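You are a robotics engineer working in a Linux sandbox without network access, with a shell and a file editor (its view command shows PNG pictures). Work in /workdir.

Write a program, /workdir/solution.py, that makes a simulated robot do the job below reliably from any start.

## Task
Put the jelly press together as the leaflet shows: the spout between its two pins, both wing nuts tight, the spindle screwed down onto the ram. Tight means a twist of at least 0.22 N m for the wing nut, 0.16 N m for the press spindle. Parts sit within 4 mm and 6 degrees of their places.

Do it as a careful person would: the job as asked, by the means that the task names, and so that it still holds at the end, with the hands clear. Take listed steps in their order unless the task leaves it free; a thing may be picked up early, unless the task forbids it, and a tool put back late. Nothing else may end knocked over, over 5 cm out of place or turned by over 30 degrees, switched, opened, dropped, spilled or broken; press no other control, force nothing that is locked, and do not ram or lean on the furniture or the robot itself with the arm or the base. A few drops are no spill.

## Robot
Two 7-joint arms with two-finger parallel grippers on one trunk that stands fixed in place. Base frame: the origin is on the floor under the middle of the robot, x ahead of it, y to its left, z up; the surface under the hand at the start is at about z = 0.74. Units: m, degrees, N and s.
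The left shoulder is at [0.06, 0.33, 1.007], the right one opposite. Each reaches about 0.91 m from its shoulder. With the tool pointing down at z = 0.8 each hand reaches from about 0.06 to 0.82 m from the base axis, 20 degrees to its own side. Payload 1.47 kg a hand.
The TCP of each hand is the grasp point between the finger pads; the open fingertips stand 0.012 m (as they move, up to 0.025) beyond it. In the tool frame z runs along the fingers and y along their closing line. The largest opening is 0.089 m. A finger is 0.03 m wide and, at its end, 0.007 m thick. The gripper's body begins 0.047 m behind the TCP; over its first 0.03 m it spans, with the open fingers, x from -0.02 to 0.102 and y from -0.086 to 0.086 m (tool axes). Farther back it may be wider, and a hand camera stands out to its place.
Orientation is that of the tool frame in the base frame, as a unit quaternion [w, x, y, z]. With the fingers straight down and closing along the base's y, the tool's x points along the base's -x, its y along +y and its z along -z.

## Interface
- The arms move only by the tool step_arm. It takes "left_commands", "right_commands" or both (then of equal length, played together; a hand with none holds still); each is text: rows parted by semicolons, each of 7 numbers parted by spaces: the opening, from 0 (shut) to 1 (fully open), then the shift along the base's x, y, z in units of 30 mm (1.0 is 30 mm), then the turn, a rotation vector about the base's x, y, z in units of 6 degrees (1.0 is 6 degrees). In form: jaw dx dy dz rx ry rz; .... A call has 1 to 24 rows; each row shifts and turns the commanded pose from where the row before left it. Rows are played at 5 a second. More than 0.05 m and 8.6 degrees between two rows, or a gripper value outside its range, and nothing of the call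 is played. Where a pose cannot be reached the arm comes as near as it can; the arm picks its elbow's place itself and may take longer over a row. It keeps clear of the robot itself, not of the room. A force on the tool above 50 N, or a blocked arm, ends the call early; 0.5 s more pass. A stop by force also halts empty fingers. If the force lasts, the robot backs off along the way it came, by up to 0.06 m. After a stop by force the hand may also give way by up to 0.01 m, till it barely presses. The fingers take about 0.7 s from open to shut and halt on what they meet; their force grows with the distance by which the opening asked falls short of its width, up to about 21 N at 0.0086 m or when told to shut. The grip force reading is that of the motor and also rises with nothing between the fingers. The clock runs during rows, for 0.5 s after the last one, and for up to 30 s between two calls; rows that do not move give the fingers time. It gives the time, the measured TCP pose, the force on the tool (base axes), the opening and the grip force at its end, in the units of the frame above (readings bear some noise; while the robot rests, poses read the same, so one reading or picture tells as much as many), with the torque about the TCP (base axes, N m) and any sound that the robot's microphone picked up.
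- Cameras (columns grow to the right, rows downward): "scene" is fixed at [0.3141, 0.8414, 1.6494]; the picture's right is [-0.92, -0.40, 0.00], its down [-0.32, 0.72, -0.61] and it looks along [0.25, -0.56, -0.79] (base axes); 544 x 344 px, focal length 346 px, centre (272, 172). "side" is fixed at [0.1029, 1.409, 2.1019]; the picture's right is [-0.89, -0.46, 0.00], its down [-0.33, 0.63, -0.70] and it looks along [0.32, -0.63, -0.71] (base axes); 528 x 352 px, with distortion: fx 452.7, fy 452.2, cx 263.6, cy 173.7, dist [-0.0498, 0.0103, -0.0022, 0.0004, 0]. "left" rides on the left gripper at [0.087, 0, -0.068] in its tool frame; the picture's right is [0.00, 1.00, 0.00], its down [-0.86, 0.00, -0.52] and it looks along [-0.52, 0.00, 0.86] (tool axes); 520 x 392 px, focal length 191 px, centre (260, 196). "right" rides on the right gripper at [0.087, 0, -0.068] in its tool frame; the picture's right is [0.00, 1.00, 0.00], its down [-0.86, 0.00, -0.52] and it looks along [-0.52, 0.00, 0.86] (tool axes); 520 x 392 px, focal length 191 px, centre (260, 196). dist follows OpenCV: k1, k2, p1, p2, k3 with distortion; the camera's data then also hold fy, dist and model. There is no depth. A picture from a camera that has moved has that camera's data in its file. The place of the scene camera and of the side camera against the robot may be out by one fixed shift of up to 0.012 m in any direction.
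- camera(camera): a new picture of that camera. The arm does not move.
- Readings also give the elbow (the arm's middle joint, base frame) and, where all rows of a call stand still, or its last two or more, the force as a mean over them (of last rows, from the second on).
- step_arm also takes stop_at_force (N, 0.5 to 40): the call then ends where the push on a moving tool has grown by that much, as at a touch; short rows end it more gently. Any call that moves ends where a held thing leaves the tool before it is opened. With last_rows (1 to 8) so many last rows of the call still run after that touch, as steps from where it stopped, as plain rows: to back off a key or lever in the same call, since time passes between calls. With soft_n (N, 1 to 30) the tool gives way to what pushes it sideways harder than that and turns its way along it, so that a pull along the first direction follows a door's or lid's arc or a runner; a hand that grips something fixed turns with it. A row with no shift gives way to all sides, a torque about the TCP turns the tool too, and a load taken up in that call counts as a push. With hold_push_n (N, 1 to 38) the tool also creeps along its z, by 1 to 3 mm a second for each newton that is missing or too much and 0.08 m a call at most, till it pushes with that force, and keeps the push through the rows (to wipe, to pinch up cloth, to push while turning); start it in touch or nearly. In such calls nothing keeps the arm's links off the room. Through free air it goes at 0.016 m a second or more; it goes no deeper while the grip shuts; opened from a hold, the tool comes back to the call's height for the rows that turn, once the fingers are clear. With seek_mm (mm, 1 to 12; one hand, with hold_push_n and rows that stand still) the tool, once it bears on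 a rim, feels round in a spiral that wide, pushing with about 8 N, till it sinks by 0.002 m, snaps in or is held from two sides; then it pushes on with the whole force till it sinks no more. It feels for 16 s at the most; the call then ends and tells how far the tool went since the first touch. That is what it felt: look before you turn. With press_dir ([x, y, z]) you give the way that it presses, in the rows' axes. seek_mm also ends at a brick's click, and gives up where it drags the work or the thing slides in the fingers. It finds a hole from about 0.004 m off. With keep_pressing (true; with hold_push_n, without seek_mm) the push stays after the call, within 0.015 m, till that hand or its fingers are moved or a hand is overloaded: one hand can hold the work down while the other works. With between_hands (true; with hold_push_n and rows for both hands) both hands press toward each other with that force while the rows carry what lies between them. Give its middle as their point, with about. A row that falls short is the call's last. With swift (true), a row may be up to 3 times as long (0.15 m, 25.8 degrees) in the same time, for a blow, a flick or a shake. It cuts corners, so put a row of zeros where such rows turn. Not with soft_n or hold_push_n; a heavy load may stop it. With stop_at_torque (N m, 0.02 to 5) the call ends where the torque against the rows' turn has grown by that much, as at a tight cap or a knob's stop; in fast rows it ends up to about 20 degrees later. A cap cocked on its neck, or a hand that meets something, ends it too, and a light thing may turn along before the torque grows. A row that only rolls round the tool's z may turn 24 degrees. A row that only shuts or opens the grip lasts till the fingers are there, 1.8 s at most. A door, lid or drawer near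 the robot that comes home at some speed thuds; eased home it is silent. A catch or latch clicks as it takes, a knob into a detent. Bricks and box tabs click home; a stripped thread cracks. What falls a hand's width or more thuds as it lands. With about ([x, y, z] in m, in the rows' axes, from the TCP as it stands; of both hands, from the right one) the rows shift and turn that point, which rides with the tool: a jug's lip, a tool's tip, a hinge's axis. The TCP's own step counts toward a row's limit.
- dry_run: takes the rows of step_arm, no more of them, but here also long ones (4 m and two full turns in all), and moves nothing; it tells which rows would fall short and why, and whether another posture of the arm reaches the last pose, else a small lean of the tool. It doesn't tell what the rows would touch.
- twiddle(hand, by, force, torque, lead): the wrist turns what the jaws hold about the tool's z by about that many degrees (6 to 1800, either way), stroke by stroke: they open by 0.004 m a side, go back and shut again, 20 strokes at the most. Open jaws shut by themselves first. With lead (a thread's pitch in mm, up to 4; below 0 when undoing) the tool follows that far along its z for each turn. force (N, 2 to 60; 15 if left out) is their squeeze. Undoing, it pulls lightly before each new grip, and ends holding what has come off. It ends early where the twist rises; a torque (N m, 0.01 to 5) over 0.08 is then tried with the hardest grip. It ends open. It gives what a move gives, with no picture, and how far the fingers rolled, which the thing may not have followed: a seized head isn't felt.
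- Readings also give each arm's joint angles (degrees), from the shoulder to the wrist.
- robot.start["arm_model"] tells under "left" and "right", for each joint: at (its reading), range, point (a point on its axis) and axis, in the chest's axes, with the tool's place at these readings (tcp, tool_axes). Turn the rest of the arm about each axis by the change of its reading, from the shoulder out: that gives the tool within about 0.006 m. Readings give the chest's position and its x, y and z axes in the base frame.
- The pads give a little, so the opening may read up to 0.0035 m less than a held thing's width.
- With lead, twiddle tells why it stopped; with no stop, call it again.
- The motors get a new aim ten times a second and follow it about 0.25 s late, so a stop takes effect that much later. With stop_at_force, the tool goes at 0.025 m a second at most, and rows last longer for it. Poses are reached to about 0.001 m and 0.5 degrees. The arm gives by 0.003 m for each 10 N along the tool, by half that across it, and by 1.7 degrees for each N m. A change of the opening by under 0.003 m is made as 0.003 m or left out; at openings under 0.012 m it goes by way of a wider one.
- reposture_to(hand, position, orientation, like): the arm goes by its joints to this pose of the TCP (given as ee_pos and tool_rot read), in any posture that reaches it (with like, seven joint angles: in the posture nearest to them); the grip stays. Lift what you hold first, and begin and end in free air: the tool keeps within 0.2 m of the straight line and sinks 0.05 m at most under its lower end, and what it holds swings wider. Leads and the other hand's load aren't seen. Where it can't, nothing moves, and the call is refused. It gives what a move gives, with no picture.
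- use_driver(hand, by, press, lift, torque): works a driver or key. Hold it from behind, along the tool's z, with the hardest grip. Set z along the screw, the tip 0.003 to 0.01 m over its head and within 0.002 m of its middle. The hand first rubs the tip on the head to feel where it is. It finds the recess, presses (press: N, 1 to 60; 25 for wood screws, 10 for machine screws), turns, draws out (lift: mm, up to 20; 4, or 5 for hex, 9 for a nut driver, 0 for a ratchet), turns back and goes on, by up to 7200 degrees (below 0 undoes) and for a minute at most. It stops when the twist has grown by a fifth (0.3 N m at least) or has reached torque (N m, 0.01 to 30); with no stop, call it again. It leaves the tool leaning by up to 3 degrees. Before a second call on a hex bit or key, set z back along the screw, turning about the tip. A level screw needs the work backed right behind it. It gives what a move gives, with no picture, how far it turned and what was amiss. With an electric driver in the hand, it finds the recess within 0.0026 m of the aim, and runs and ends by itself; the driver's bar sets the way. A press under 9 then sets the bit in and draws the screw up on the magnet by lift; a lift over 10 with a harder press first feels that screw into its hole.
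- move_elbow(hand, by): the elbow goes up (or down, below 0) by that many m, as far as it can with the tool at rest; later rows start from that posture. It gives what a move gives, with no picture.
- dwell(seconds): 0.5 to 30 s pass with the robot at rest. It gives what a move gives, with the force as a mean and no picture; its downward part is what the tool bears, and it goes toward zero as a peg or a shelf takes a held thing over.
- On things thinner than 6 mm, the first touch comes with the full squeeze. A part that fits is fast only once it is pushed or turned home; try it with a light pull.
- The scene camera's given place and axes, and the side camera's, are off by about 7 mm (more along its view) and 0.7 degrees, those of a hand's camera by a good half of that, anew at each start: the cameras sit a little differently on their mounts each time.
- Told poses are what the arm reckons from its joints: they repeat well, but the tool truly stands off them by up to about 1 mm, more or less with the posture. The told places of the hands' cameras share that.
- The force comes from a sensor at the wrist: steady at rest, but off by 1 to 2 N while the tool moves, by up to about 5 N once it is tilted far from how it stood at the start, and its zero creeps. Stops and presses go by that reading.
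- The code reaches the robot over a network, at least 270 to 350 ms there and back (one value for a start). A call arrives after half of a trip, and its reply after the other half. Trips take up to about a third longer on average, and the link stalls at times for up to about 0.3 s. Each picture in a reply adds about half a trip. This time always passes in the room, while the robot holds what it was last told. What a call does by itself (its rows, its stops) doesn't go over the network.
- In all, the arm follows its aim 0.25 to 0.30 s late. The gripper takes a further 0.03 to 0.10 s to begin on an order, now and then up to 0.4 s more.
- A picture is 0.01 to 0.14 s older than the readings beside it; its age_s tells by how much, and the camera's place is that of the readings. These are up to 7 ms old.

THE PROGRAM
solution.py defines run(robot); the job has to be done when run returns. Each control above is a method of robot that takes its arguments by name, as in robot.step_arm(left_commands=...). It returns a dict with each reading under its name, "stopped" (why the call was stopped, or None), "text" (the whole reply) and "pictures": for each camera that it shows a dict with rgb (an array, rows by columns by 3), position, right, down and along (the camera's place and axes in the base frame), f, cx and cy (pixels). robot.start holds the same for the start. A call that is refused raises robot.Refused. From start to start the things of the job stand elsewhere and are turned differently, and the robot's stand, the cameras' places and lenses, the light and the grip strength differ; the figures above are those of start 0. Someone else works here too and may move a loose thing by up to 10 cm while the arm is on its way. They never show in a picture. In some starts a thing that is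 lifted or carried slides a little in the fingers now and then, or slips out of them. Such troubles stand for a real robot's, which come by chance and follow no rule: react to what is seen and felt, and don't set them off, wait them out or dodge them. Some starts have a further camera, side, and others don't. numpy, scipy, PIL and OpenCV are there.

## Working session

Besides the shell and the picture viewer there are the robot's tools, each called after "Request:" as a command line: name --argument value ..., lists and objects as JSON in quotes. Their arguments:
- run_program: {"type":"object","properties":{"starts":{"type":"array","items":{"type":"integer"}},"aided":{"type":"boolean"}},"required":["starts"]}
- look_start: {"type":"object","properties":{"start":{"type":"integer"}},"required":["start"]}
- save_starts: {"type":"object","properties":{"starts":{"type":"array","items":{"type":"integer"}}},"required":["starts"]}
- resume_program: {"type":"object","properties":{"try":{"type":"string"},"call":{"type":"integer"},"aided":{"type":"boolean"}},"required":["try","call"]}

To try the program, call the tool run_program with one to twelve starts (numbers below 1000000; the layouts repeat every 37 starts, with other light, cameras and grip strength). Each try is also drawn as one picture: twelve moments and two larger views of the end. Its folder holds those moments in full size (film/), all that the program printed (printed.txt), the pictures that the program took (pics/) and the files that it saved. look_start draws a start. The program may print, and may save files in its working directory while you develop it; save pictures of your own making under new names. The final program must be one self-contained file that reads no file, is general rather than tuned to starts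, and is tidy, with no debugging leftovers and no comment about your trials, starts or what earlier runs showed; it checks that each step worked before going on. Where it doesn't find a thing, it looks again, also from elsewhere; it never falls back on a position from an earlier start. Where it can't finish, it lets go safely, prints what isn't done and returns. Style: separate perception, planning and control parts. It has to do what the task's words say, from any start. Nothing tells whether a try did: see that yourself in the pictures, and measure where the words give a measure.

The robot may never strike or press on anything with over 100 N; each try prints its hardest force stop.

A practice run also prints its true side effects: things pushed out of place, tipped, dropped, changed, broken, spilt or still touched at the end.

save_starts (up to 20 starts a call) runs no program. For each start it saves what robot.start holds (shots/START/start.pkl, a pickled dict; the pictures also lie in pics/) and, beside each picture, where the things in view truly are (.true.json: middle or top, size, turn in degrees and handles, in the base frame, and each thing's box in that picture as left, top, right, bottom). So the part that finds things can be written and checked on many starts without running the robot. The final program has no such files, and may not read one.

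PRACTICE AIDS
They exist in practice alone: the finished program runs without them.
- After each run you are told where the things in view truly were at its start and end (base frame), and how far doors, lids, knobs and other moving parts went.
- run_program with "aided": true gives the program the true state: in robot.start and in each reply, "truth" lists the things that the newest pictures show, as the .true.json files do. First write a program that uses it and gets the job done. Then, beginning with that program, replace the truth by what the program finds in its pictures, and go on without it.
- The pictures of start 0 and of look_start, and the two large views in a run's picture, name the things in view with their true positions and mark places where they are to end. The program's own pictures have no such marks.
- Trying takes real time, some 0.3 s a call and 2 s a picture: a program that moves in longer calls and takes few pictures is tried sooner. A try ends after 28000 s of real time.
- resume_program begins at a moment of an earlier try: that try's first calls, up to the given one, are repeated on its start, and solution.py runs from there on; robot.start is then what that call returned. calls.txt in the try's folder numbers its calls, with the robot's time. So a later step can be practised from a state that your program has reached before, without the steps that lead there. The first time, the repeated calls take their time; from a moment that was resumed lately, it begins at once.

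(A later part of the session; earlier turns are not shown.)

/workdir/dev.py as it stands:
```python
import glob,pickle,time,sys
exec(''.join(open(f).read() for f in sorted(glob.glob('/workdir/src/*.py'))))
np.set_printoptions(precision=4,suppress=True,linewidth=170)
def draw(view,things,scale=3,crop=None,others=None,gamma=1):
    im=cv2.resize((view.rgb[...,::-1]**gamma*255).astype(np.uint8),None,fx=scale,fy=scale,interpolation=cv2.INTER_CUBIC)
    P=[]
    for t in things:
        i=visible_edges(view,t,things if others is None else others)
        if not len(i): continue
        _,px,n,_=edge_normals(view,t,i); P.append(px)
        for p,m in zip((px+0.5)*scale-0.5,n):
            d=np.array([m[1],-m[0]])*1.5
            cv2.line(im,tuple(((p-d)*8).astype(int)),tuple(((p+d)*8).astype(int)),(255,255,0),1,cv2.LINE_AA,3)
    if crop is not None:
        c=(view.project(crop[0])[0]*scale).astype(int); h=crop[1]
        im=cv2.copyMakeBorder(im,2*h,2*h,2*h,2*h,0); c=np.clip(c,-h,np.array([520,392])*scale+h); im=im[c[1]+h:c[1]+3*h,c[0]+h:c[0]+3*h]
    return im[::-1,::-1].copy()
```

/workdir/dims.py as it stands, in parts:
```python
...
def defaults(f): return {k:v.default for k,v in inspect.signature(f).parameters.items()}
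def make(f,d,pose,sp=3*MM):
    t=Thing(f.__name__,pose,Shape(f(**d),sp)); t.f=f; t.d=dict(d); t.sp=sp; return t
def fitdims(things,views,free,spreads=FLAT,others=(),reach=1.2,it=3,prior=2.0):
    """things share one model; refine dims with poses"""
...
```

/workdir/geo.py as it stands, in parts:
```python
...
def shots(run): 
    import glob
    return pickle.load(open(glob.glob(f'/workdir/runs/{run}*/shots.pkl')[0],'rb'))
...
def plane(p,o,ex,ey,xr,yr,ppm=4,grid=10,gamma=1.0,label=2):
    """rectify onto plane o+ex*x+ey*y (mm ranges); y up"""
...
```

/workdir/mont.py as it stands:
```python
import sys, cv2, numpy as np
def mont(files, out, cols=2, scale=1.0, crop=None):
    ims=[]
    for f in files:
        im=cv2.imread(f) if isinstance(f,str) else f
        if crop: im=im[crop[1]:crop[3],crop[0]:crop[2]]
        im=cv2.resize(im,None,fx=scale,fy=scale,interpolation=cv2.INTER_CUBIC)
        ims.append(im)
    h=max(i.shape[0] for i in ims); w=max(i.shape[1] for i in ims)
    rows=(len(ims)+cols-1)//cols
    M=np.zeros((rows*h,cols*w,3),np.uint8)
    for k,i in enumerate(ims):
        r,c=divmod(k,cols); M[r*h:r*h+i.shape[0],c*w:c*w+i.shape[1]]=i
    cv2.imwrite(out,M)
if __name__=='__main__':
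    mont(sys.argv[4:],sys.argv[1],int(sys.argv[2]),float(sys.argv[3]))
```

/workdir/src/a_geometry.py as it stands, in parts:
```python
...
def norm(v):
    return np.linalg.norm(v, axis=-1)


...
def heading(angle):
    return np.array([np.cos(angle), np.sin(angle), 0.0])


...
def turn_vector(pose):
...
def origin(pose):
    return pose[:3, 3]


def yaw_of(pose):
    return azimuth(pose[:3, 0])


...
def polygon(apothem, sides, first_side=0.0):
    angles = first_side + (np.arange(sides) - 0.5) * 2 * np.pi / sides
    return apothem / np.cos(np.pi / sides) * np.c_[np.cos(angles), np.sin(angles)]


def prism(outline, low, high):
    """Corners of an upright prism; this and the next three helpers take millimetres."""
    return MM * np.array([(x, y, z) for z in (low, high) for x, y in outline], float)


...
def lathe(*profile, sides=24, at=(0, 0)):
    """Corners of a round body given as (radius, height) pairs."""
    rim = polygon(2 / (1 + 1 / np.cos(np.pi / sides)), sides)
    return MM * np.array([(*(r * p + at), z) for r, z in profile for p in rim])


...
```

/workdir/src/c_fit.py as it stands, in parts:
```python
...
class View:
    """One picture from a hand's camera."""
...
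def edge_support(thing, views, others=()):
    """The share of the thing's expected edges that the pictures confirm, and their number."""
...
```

View /workdir/v/a.png

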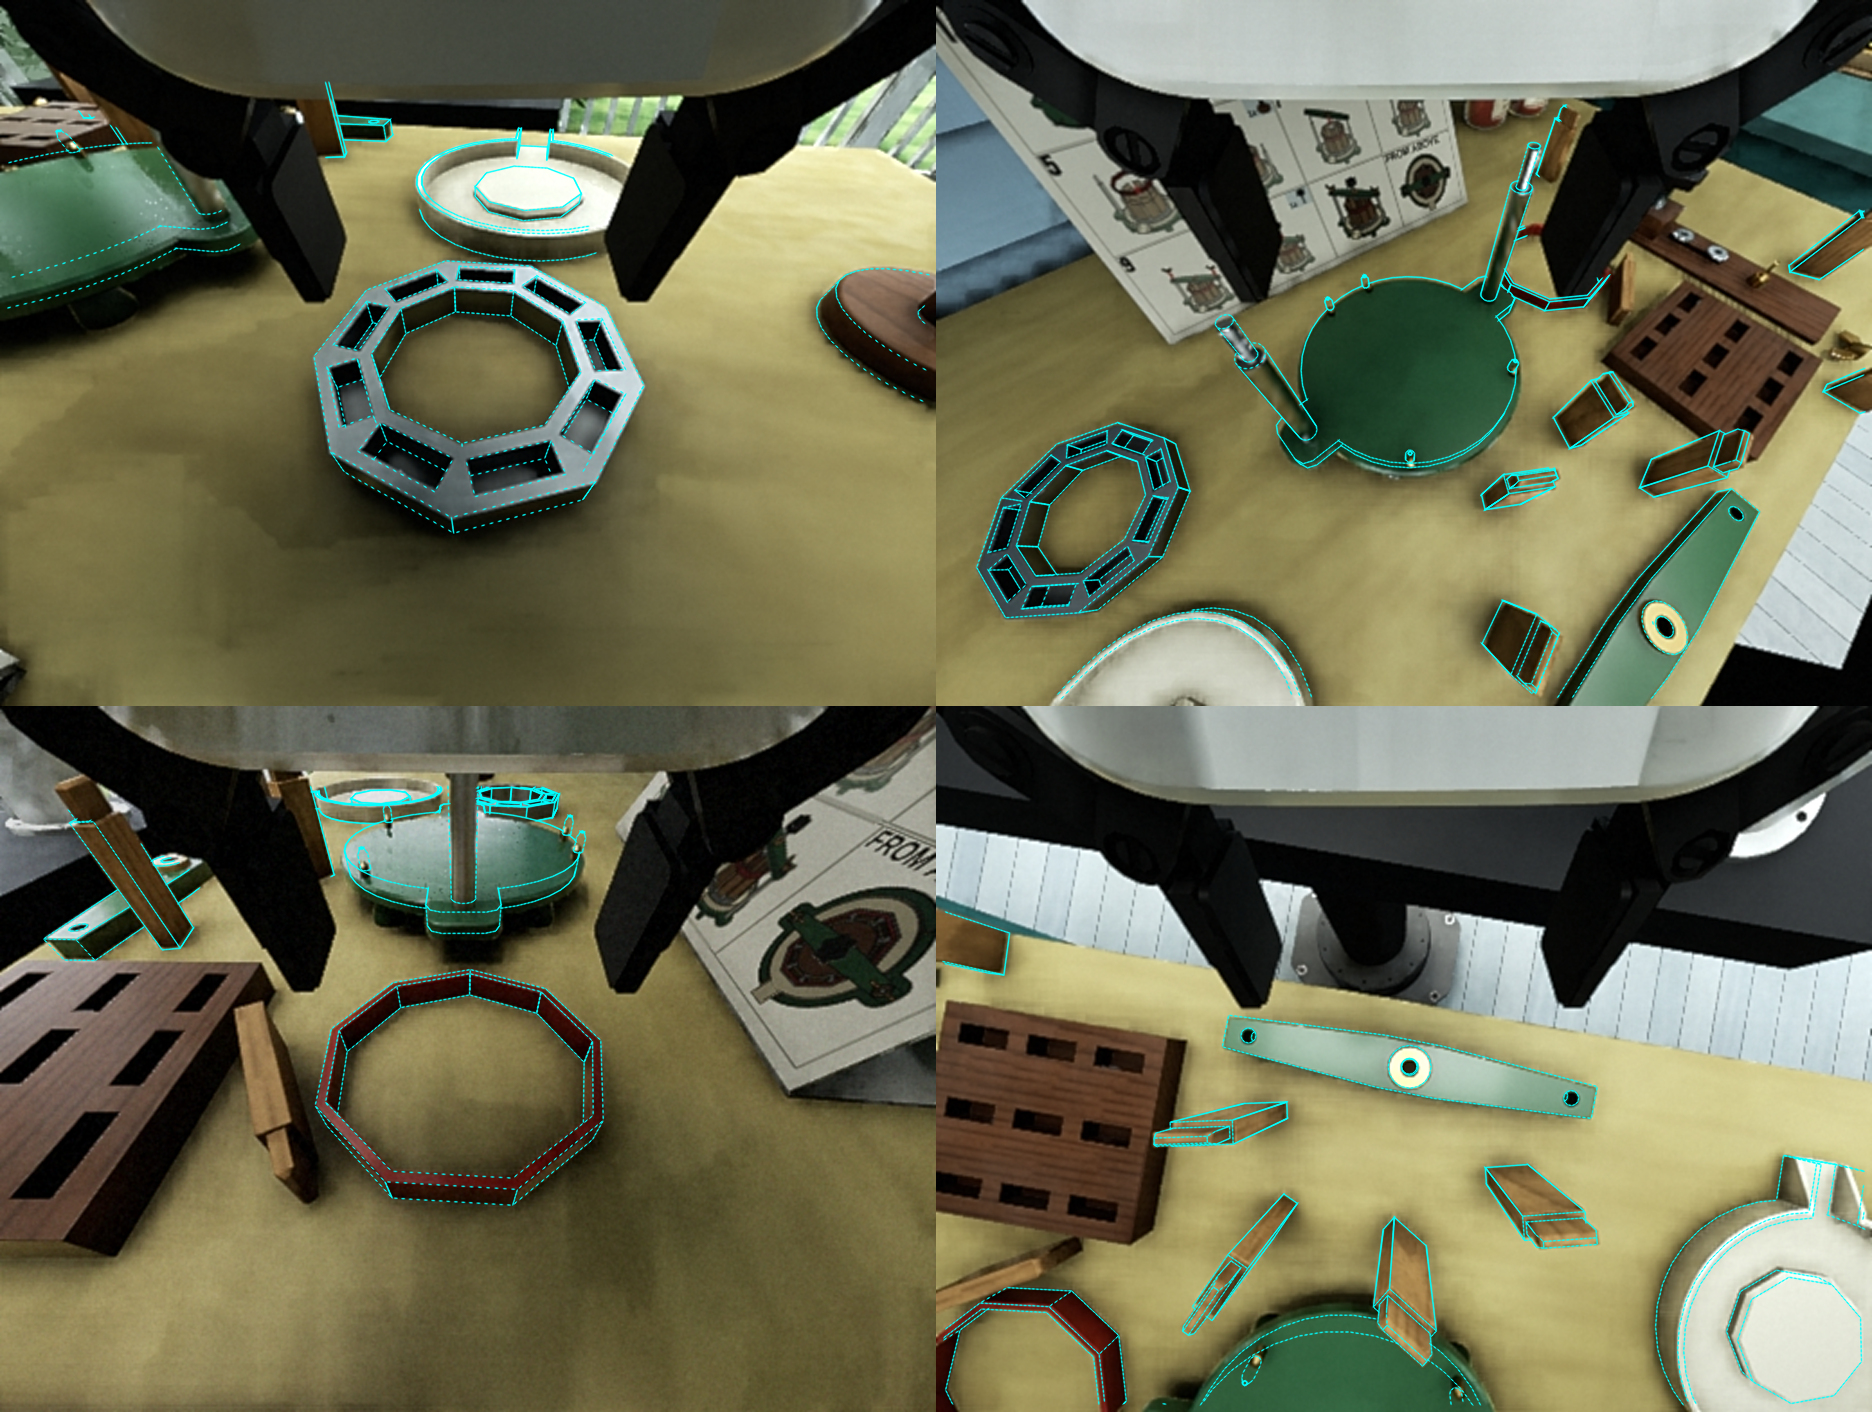

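```bash
cd /workdir; cat >> pm.py <<'EOF'
def m_pan(ri=87,ro=91,rb=86,rbi=82,h=20,fl=4,ab=41,hb=12,sl=122,wi=15,wo=18,hs=17,ft=3):
    def arc(r,z):
        a=np.linspace(np.arcsin(wi/r),2*np.pi-np.arcsin(wi/r),35); return np.c_[r*np.cos(a),r*np.sin(a),0*a+z]*MM
    A=np.array([arc(ri,h),arc(ro,h),arc(rb,0),arc(rbi,0)])
    rim=[A[:,i:i+2].reshape(-1,3) for i in range(34)]
    return rim+[lathe((rbi+2,0),(rbi+2,fl),sides=36),prism(polygon(ab,9),fl,hb),box((80,sl),(-wi,wi),(0,fl))]+[box((rbi+1,sl),(k*wi,k*wo),(0,hs)) for k in(1,-1)]
EOF
cat > d2.py <<'EOF'
from dims import *
from geo import plane
S=shots('006'); L,P=pickle.load(open('d1.pkl','rb'))
V=[View(s,L[s['cam']],0.0887) for s in S]
A=[make(globals()[k],{**defaults(globals()[k]),**(dict(top=30,lo=16,elo=16) if k=='m_stand' else {})},p,3*MM if k!='m_stave' else 2*MM) for k,d,p in P]
ring,pan,hoop,stand,yoke,ram=A[:6]; st=A[6:]
near=lambda t,r=0.35:[v for v in V if norm(v.eye-t.middle)<r]
for reach in(3,1.5,1):
    fitdims([ring],near(ring),['ai','ao','s0','s1','sw','h','fl'],others=A,reach=reach)
    fitdims([pan],near(pan),['ri','ro','rb','rbi','h','ab','hb','sl','wi','wo','hs'],others=A,reach=reach)
    fitdims([hoop],near(hoop),['ai','ao','h'],others=A,reach=reach)
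    fitdims([stand],near(stand,.45),['r','lo','top','px','pr','ph','sr','ex','ew','ec','p1x','p1y','p2x','p2y','pinr','pinh','pint','elo'],others=A,reach=reach)
    fitdims([yoke],near(yoke,.5),['L','w0','w1','h','hx','hr','br','bi','bh'],others=A,reach=reach)
    fitdims([ram],near(ram),['r','h','sr','cr','ch','top'],spreads=ROUND,others=A,reach=reach)
    fitdims(st,V,['w','t','hb','tw','tt','hc','cw','ct','top'],others=A,reach=reach)
    fit(A,V,np.array([2*MM,2*MM,0,0,0,0.02]),reaches=(1.4,1,1),lenses=list(L.values()))
    for l in L.values(): print(origin(l.error)*1e3,turn_vector(l.error)/DEG)
for t in A: print(t.kind,origin(t.pose),yaw_of(t.pose)/DEG,edge_support(t,V,A))
pickle.dump((L,[(t.kind,t.d,t.pose) for t in A]),open('d2.pkl','wb'))
def cal(i):
    p=dict(S[i]); T=V[i].pose; p.update(right=T[:3,0],down=T[:3,1],along=T[:3,2],position=T[:3,3]); return p
mont([draw(V[2],[pan],3,(pan.middle,330)),draw(V[16],[stand],2,(stand.middle-Z*0.07,330)),draw(V[15],[stand],2.6,(stand.middle,330)),
 plane(cal(30),[0.305,-0.25,0.749],[1,0,0],[0,1,0],(-33,33),(-33,33),10,5), plane(cal(24),[0.365,-0.33,0.835],heading(25*DEG),heading(115*DEG),(-33,33),(-33,33),10,5),
 plane(cal(21),[0.545,-0.25,0.835],[1,0,0],[0,1,0],(-44,44),(-44,44),7.5,5,0.6)],'v/a.png',3)
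EOF
python3 d2.py | tail -24
```

```text
[-1.2393  0.46   -0.1758] [-0.1781 -0.0151 -0.198 ]
m_ring ai=43.93(0.03) ao=68.07(0.03) s0=49.90(0.04) s1=62.20(0.03) sw=15.73(0.04) h=17.70(0.04) fl=4.50(0.11) mad 0.23
m_pan ri=87.89(0.04) ro=92.32(0.03) rb=85.81(0.23) rbi=80.97(0.54) h=18.96(0.05) ab=40.41(0.06) hb=12.05(0.11) sl=121.72(0.18) wi=15.71(0.11) wo=18.76(0.16) hs=15.48(0.53) mad 0.24
m_hoop ai=60.02(0.03) ao=64.30(0.03) h=15.87(0.05) mad 0.33
m_stand r=104.16(0.05) lo=20.16(0.12) top=32.08(0.07) px=112.09(0.06) pr=7.25(0.05) ph=158.72(0.37) sr=3.35(0.11) ex=135.74(0.16) ew=24.34(0.10) ec=13.79(0.43) p1x=24.12(0.26) p1y=95.40(0.23) p2x=62.58(0.22) p2y=-74.13(0.19) pinr=2.93(0.16) pinh=6.52(0.97) pint=10.93(0.26) elo=20.74(0.20) mad 0.42
m_yoke L=127.62(0.21) w0=17.23(0.11) w1=10.66(0.14) h=15.59(0.12) hx=112.01(0.27) hr=4.76(0.19) br=13.38(0.14) bi=5.78(0.18) bh=22.21(0.29) mad 0.26
m_ram r=47.44(0.07) h=14.97(0.11) sr=15.26(0.12) cr=15.99(0.14) ch=89.67(0.27) top=95.49(0.24) mad 0.32
m_stave w=15.28(0.03) t=5.87(0.02) hb=77.46(0.05) tw=13.35(0.05) tt=3.09(0.03) hc=93.18(0.15) cw=12.17(0.14) ct=1.63(0.06) top=95.60(0.07) mad 0.37
[ 1.8054  5.5718 -0.789 ] [-0.2282  0.3197  0.0893]
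[-1.2264  0.429  -0.1369] [-0.1757 -0.0148 -0.2097]
m_ring [0.6377 0.4216 0.74  ] -176.5729552778476 (np.float64(0.7418362891375049), 10120)
m_pan [0.4441 0.4345 0.74  ] -179.43295198976878 (np.float64(0.6146502768850076), 6689)
m_hoop [ 0.5749 -0.0915  0.74  ] -173.005909478301 (np.float64(0.62921342960361), 6347)
m_stand [0.5712 0.1384 0.74  ] 91.12369954513643 (np.float64(0.6216722310013016), 5192)
m_yoke [0.3065 0.1371 0.74  ] 88.85370412957619 (np.float64(0.7360568844941574), 2296)
m_ram [0.5776 0.6516 0.74  ] -0.1235879203313162 (np.float64(0.6720925254994197), 1248)
m_stave [0.4282 0.1548 0.74  ] 57.577602603695006 (np.float64(0.6994297254498986), 1496)
m_stave [0.3554 0.0397 0.74  ] 101.31495076520123 (np.float64(0.6458705612737993), 1315)
m_stave [0.3701 0.2202 0.74  ] 104.11159139550922 (np.float64(0.7307279273799363), 1418)
m_stave [ 0.5789 -0.3312  0.74  ] 84.30927349281944 (np.float64(0.5724957799603068), 1814)
m_stave [ 0.6966 -0.2459  0.74  ] -13.064683016512394 (np.float64(0.6394087981695459), 1397)
m_stave [ 0.2758 -0.1732  0.74  ] 2.4916097159702337 (np.float64(0.5969098348845621), 1240)
m_stave [ 0.3656 -0.3297  0.74  ] 24.827194726383606 (np.float64(0.6450141085131579), 1778)
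m_stave [0.4289 0.0624 0.74  ] 156.07839799400506 (np.float64(0.6590836549856544), 1924)Traceback (most recent call last):
  File "/workdir/d2.py", line 22, in <module>
    mont([draw(V[2],[pan],3,(pan.middle,330)),draw(V[16],[stand],2,(stand.middle-Z*0.07,330)),draw(V[15],[stand],2.6,(stand.middle,330)),
                                                                                              ~~~~^^^^^^^^^^^^^^^^^^^^^^^^^^^^^^^^^^^^^^
  File "/workdir/dev.py", line 16, in draw
    im=cv2.copyMakeBorder(im,2*h,2*h,2*h,2*h,0); c=np.clip(c,-h,np.array([520,392])*scale+h); im=im[c[1]+h:c[1]+3*h,c[0]+h:c[0]+3*h]
                                                                                                 ~~^^^^^^^^^^^^^^^^^^^^^^^^^^^^^^^^^
TypeError: slice indices must be integers or None or have an __index__ method
```

View /workdir/v/a.png

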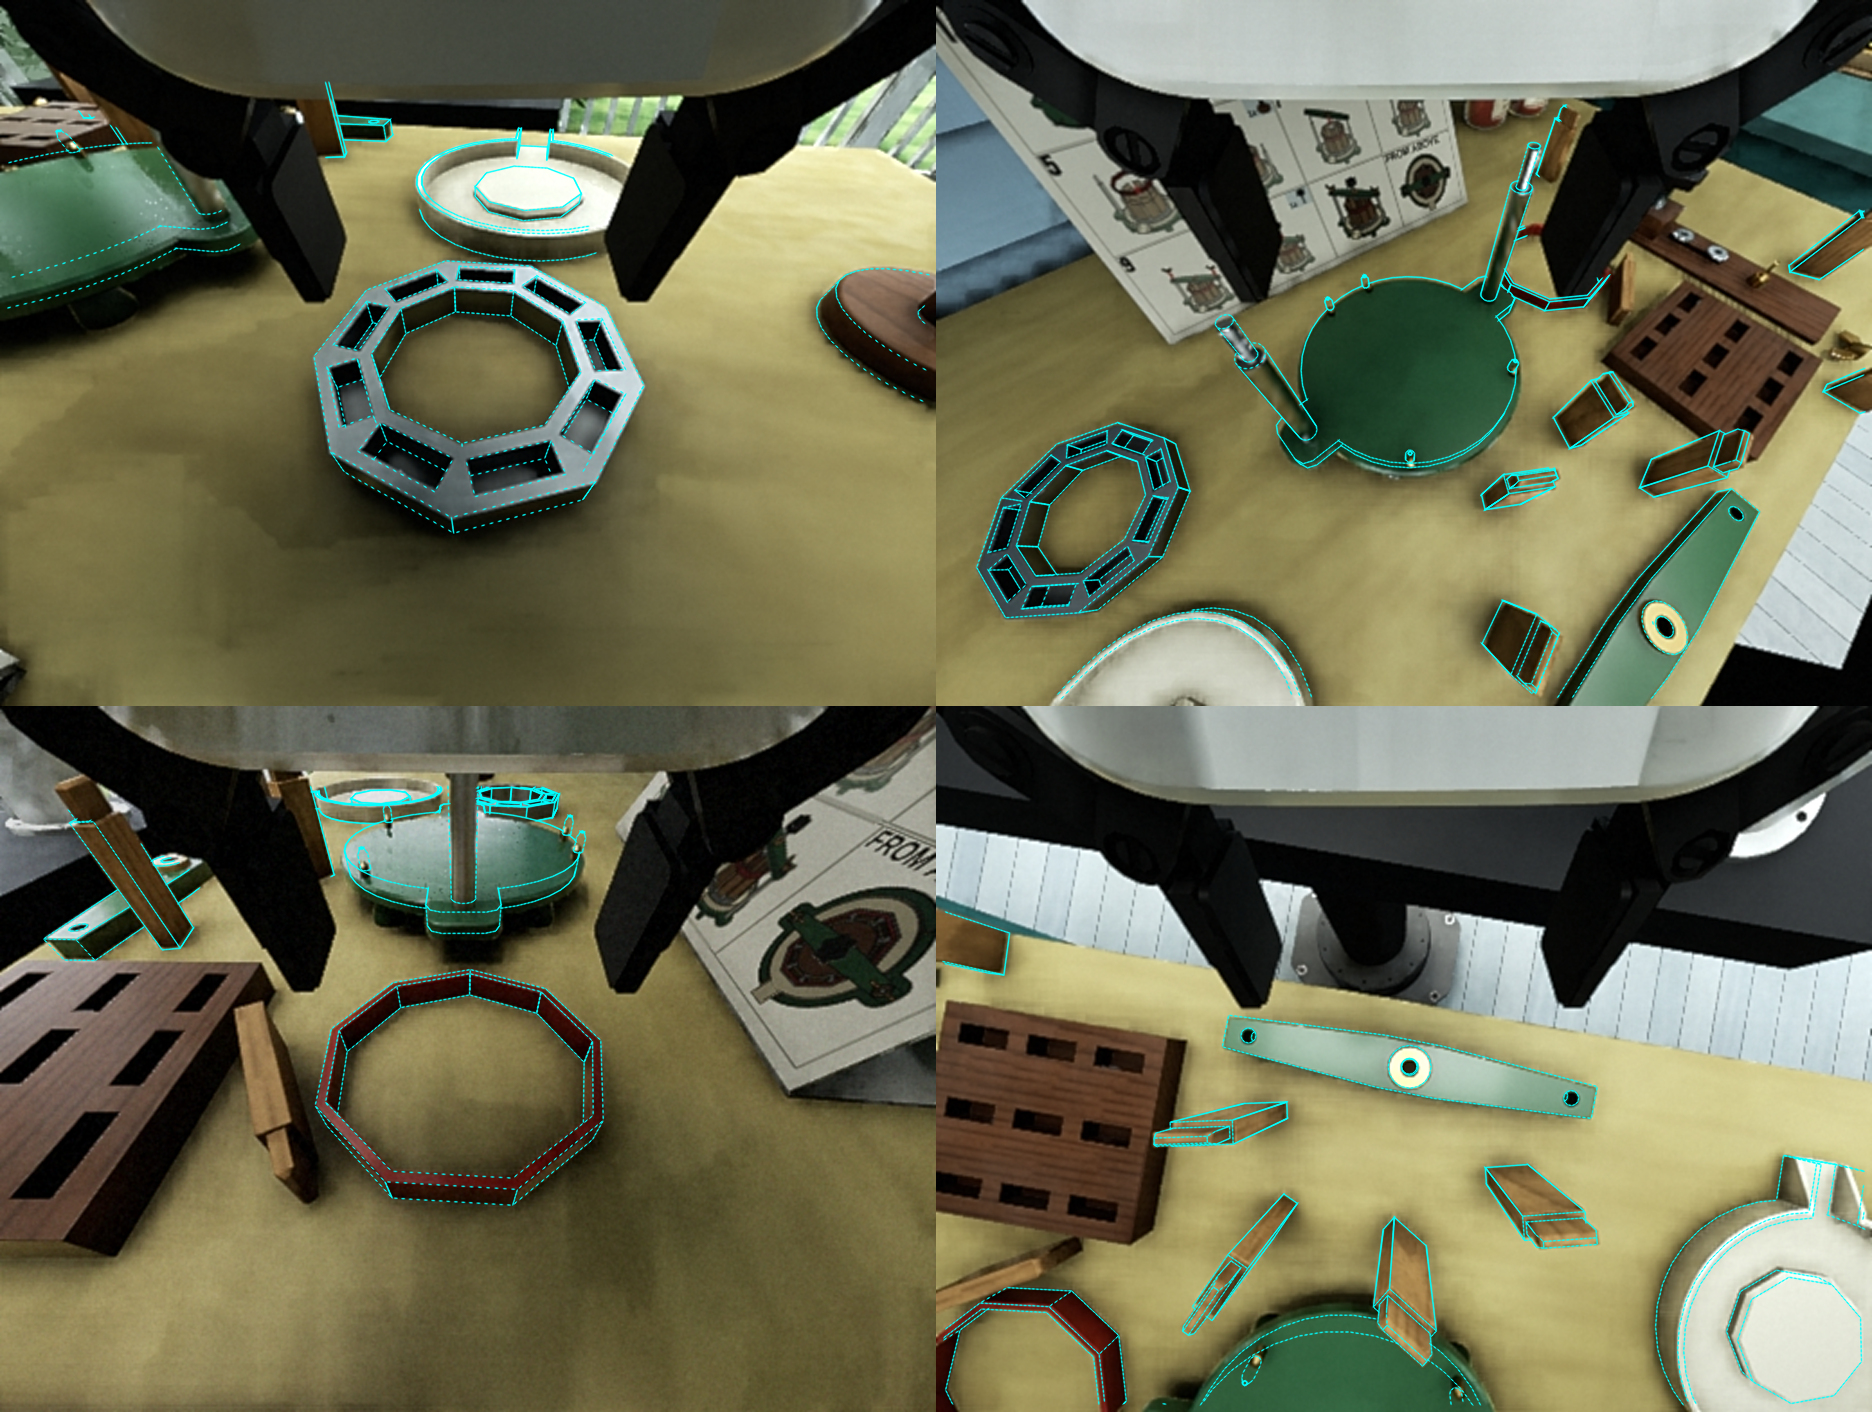

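```bash
cd /workdir; sed -i 's/c=np.clip(c,-h,np.array(\[520,392\])\*scale+h);/c=np.clip(c,-h,np.array([520,392])*scale+h).astype(int);/' dev.py
cat > d3.py <<'EOF'
from dims import *
from geo import plane
S=shots('006'); L,P=pickle.load(open('d2.pkl','rb'))
V=[View(s,L[s['cam']],0.0887) for s in S]
A=[make(globals()[k],d,p,3*MM if k!='m_stave' else 2*MM) for k,d,p in P]
ring,pan,hoop,stand,yoke,ram=A[:6]; st=A[6:]
def cal(i):
    p=dict(S[i]); T=V[i].pose; p.update(right=T[:3,0],down=T[:3,1],along=T[:3,2],position=T[:3,3]); return p
near=lambda t,r=0.35:[v for v in V if norm(v.eye-t.middle)<r]
if __name__=='__main__':
  mont([draw(V[2],[pan],3,(pan.middle,300)),draw(V[27],[stand],3,(stand.middle-Z*0.07,300),gamma=0.7),
   plane(cal(30),[0.305,-0.25,0.749],[1,0,0],[0,1,0],(-30,30),(-30,30),10,5), plane(cal(24),[0.3656,-0.3297,0.835],heading(25*DEG),heading(115*DEG),(-30,30),(-30,30),10,5),
   plane(cal(21),[0.545,-0.25,0.835],[1,0,0],[0,1,0],(-40,40),(-40,40),7.5,5,0.6),plane(cal(33),[0.53,-0.25,0.74],[1,0,0],[0,0,1],(-60,60),(-10,110),5,5,0.6)],'v/a.png',3)
  for v in V: v.rgb=v.rgb**2.0
  for reach in(1,):
    fitdims([ring],near(ring),['ai','ao','s0','s1','sw','h','fl'],others=A,reach=reach)
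    fitdims([pan],near(pan),['ri','ro','rb','rbi','h','ab','hb','sl','wi','wo','hs'],others=A,reach=reach)
    fitdims([hoop],near(hoop),['ai','ao','h'],others=A,reach=reach)
    fitdims([stand],near(stand,.45),['r','lo','top','px','pr','ph','sr','ex','ew','ec','p1x','p1y','p2x','p2y','pinr','pinh','pint','elo'],others=A,reach=reach)
    fitdims([yoke],near(yoke,.5),['L','w0','w1','h','hx','hr','br','bi','bh'],others=A,reach=reach)
    fitdims([ram],near(ram),['r','h','sr','cr','ch','top'],spreads=ROUND,others=A,reach=reach)
    fitdims(st,V,['w','t','hb','tw','tt','hc','cw','ct','top'],others=A,reach=reach)
EOF
python3 d3.py
```

```text
m_ring ai=44.00(0.03) ao=68.03(0.03) s0=49.71(0.04) s1=62.35(0.03) sw=15.94(0.04) h=17.69(0.03) fl=3.79(0.15) mad 0.21
m_pan ri=87.93(0.03) ro=92.22(0.03) rb=85.56(0.24) rbi=80.68(0.44) h=18.95(0.05) ab=40.35(0.05) hb=11.98(0.09) sl=121.62(0.17) wi=15.66(0.10) wo=18.74(0.15) hs=15.82(0.45) mad 0.24
m_hoop ai=60.00(0.03) ao=64.30(0.03) h=15.94(0.05) mad 0.33
m_stand r=104.18(0.06) lo=20.05(0.17) top=32.02(0.07) px=112.09(0.07) pr=7.29(0.05) ph=158.60(0.36) sr=3.33(0.11) ex=135.75(0.16) ew=24.28(0.11) ec=13.79(0.45) p1x=24.40(0.27) p1y=95.38(0.24) p2x=62.42(0.22) p2y=-74.07(0.19) pinr=3.16(0.17) pinh=5.96(1.01) pint=10.98(0.24) elo=20.84(0.24) mad 0.41
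m_yoke L=127.68(0.20) w0=17.14(0.12) w1=10.70(0.15) h=15.62(0.11) hx=112.00(0.28) hr=5.11(0.19) br=13.25(0.14) bi=6.17(0.18) bh=22.28(0.28) mad 0.26
m_ram r=47.44(0.07) h=15.05(0.11) sr=15.53(0.13) cr=15.79(0.14) ch=89.89(0.26) top=95.46(0.22) mad 0.34
m_stave w=15.38(0.03) t=5.91(0.02) hb=77.35(0.05) tw=13.40(0.05) tt=3.11(0.04) hc=93.10(0.15) cw=12.07(0.13) ct=1.59(0.06) top=95.55(0.07) mad 0.35
```

View /workdir/v/a.png

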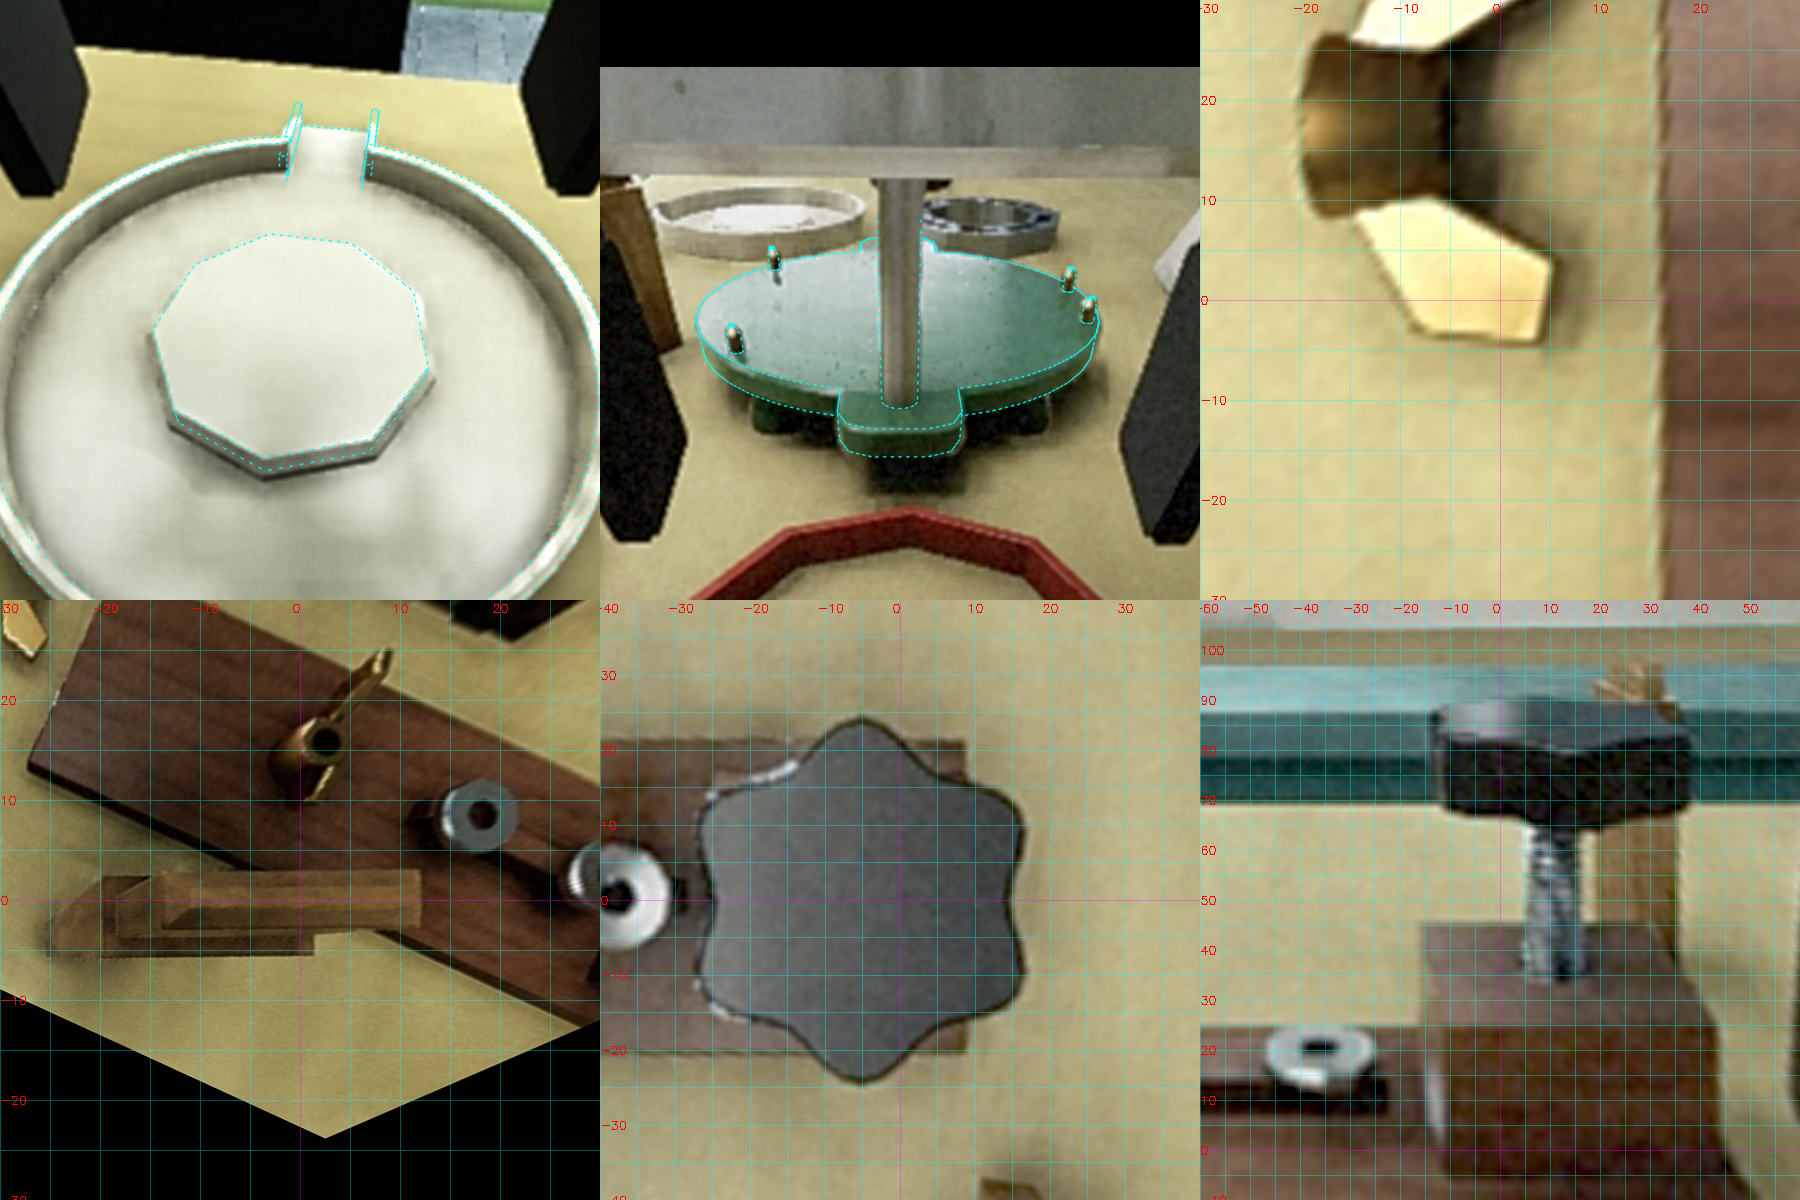

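```bash
cd /workdir; ls; wc -l src/*.py *.py
```

```text
d1.pkl
d1.py
d2.pkl
d2.py
d3.py
dev.py
dims.py
ex.py
ex2.py
geo.py
kin.py
mont.py
pics
pm.py
runs
shots
sol_a.py
solution.py
src
start0
truth.py
v
  202 src/a_geometry.py
   22 src/b_parts.py
  223 src/c_fit.py
   18 d1.py
   24 d2.py
   22 d3.py
   17 dev.py
   39 dims.py
   37 ex.py
   44 ex2.py
   36 geo.py
   19 kin.py
   16 mont.py
   36 pm.py
   24 sol_a.py
  124 solution.py
   18 truth.py
  921 total
```

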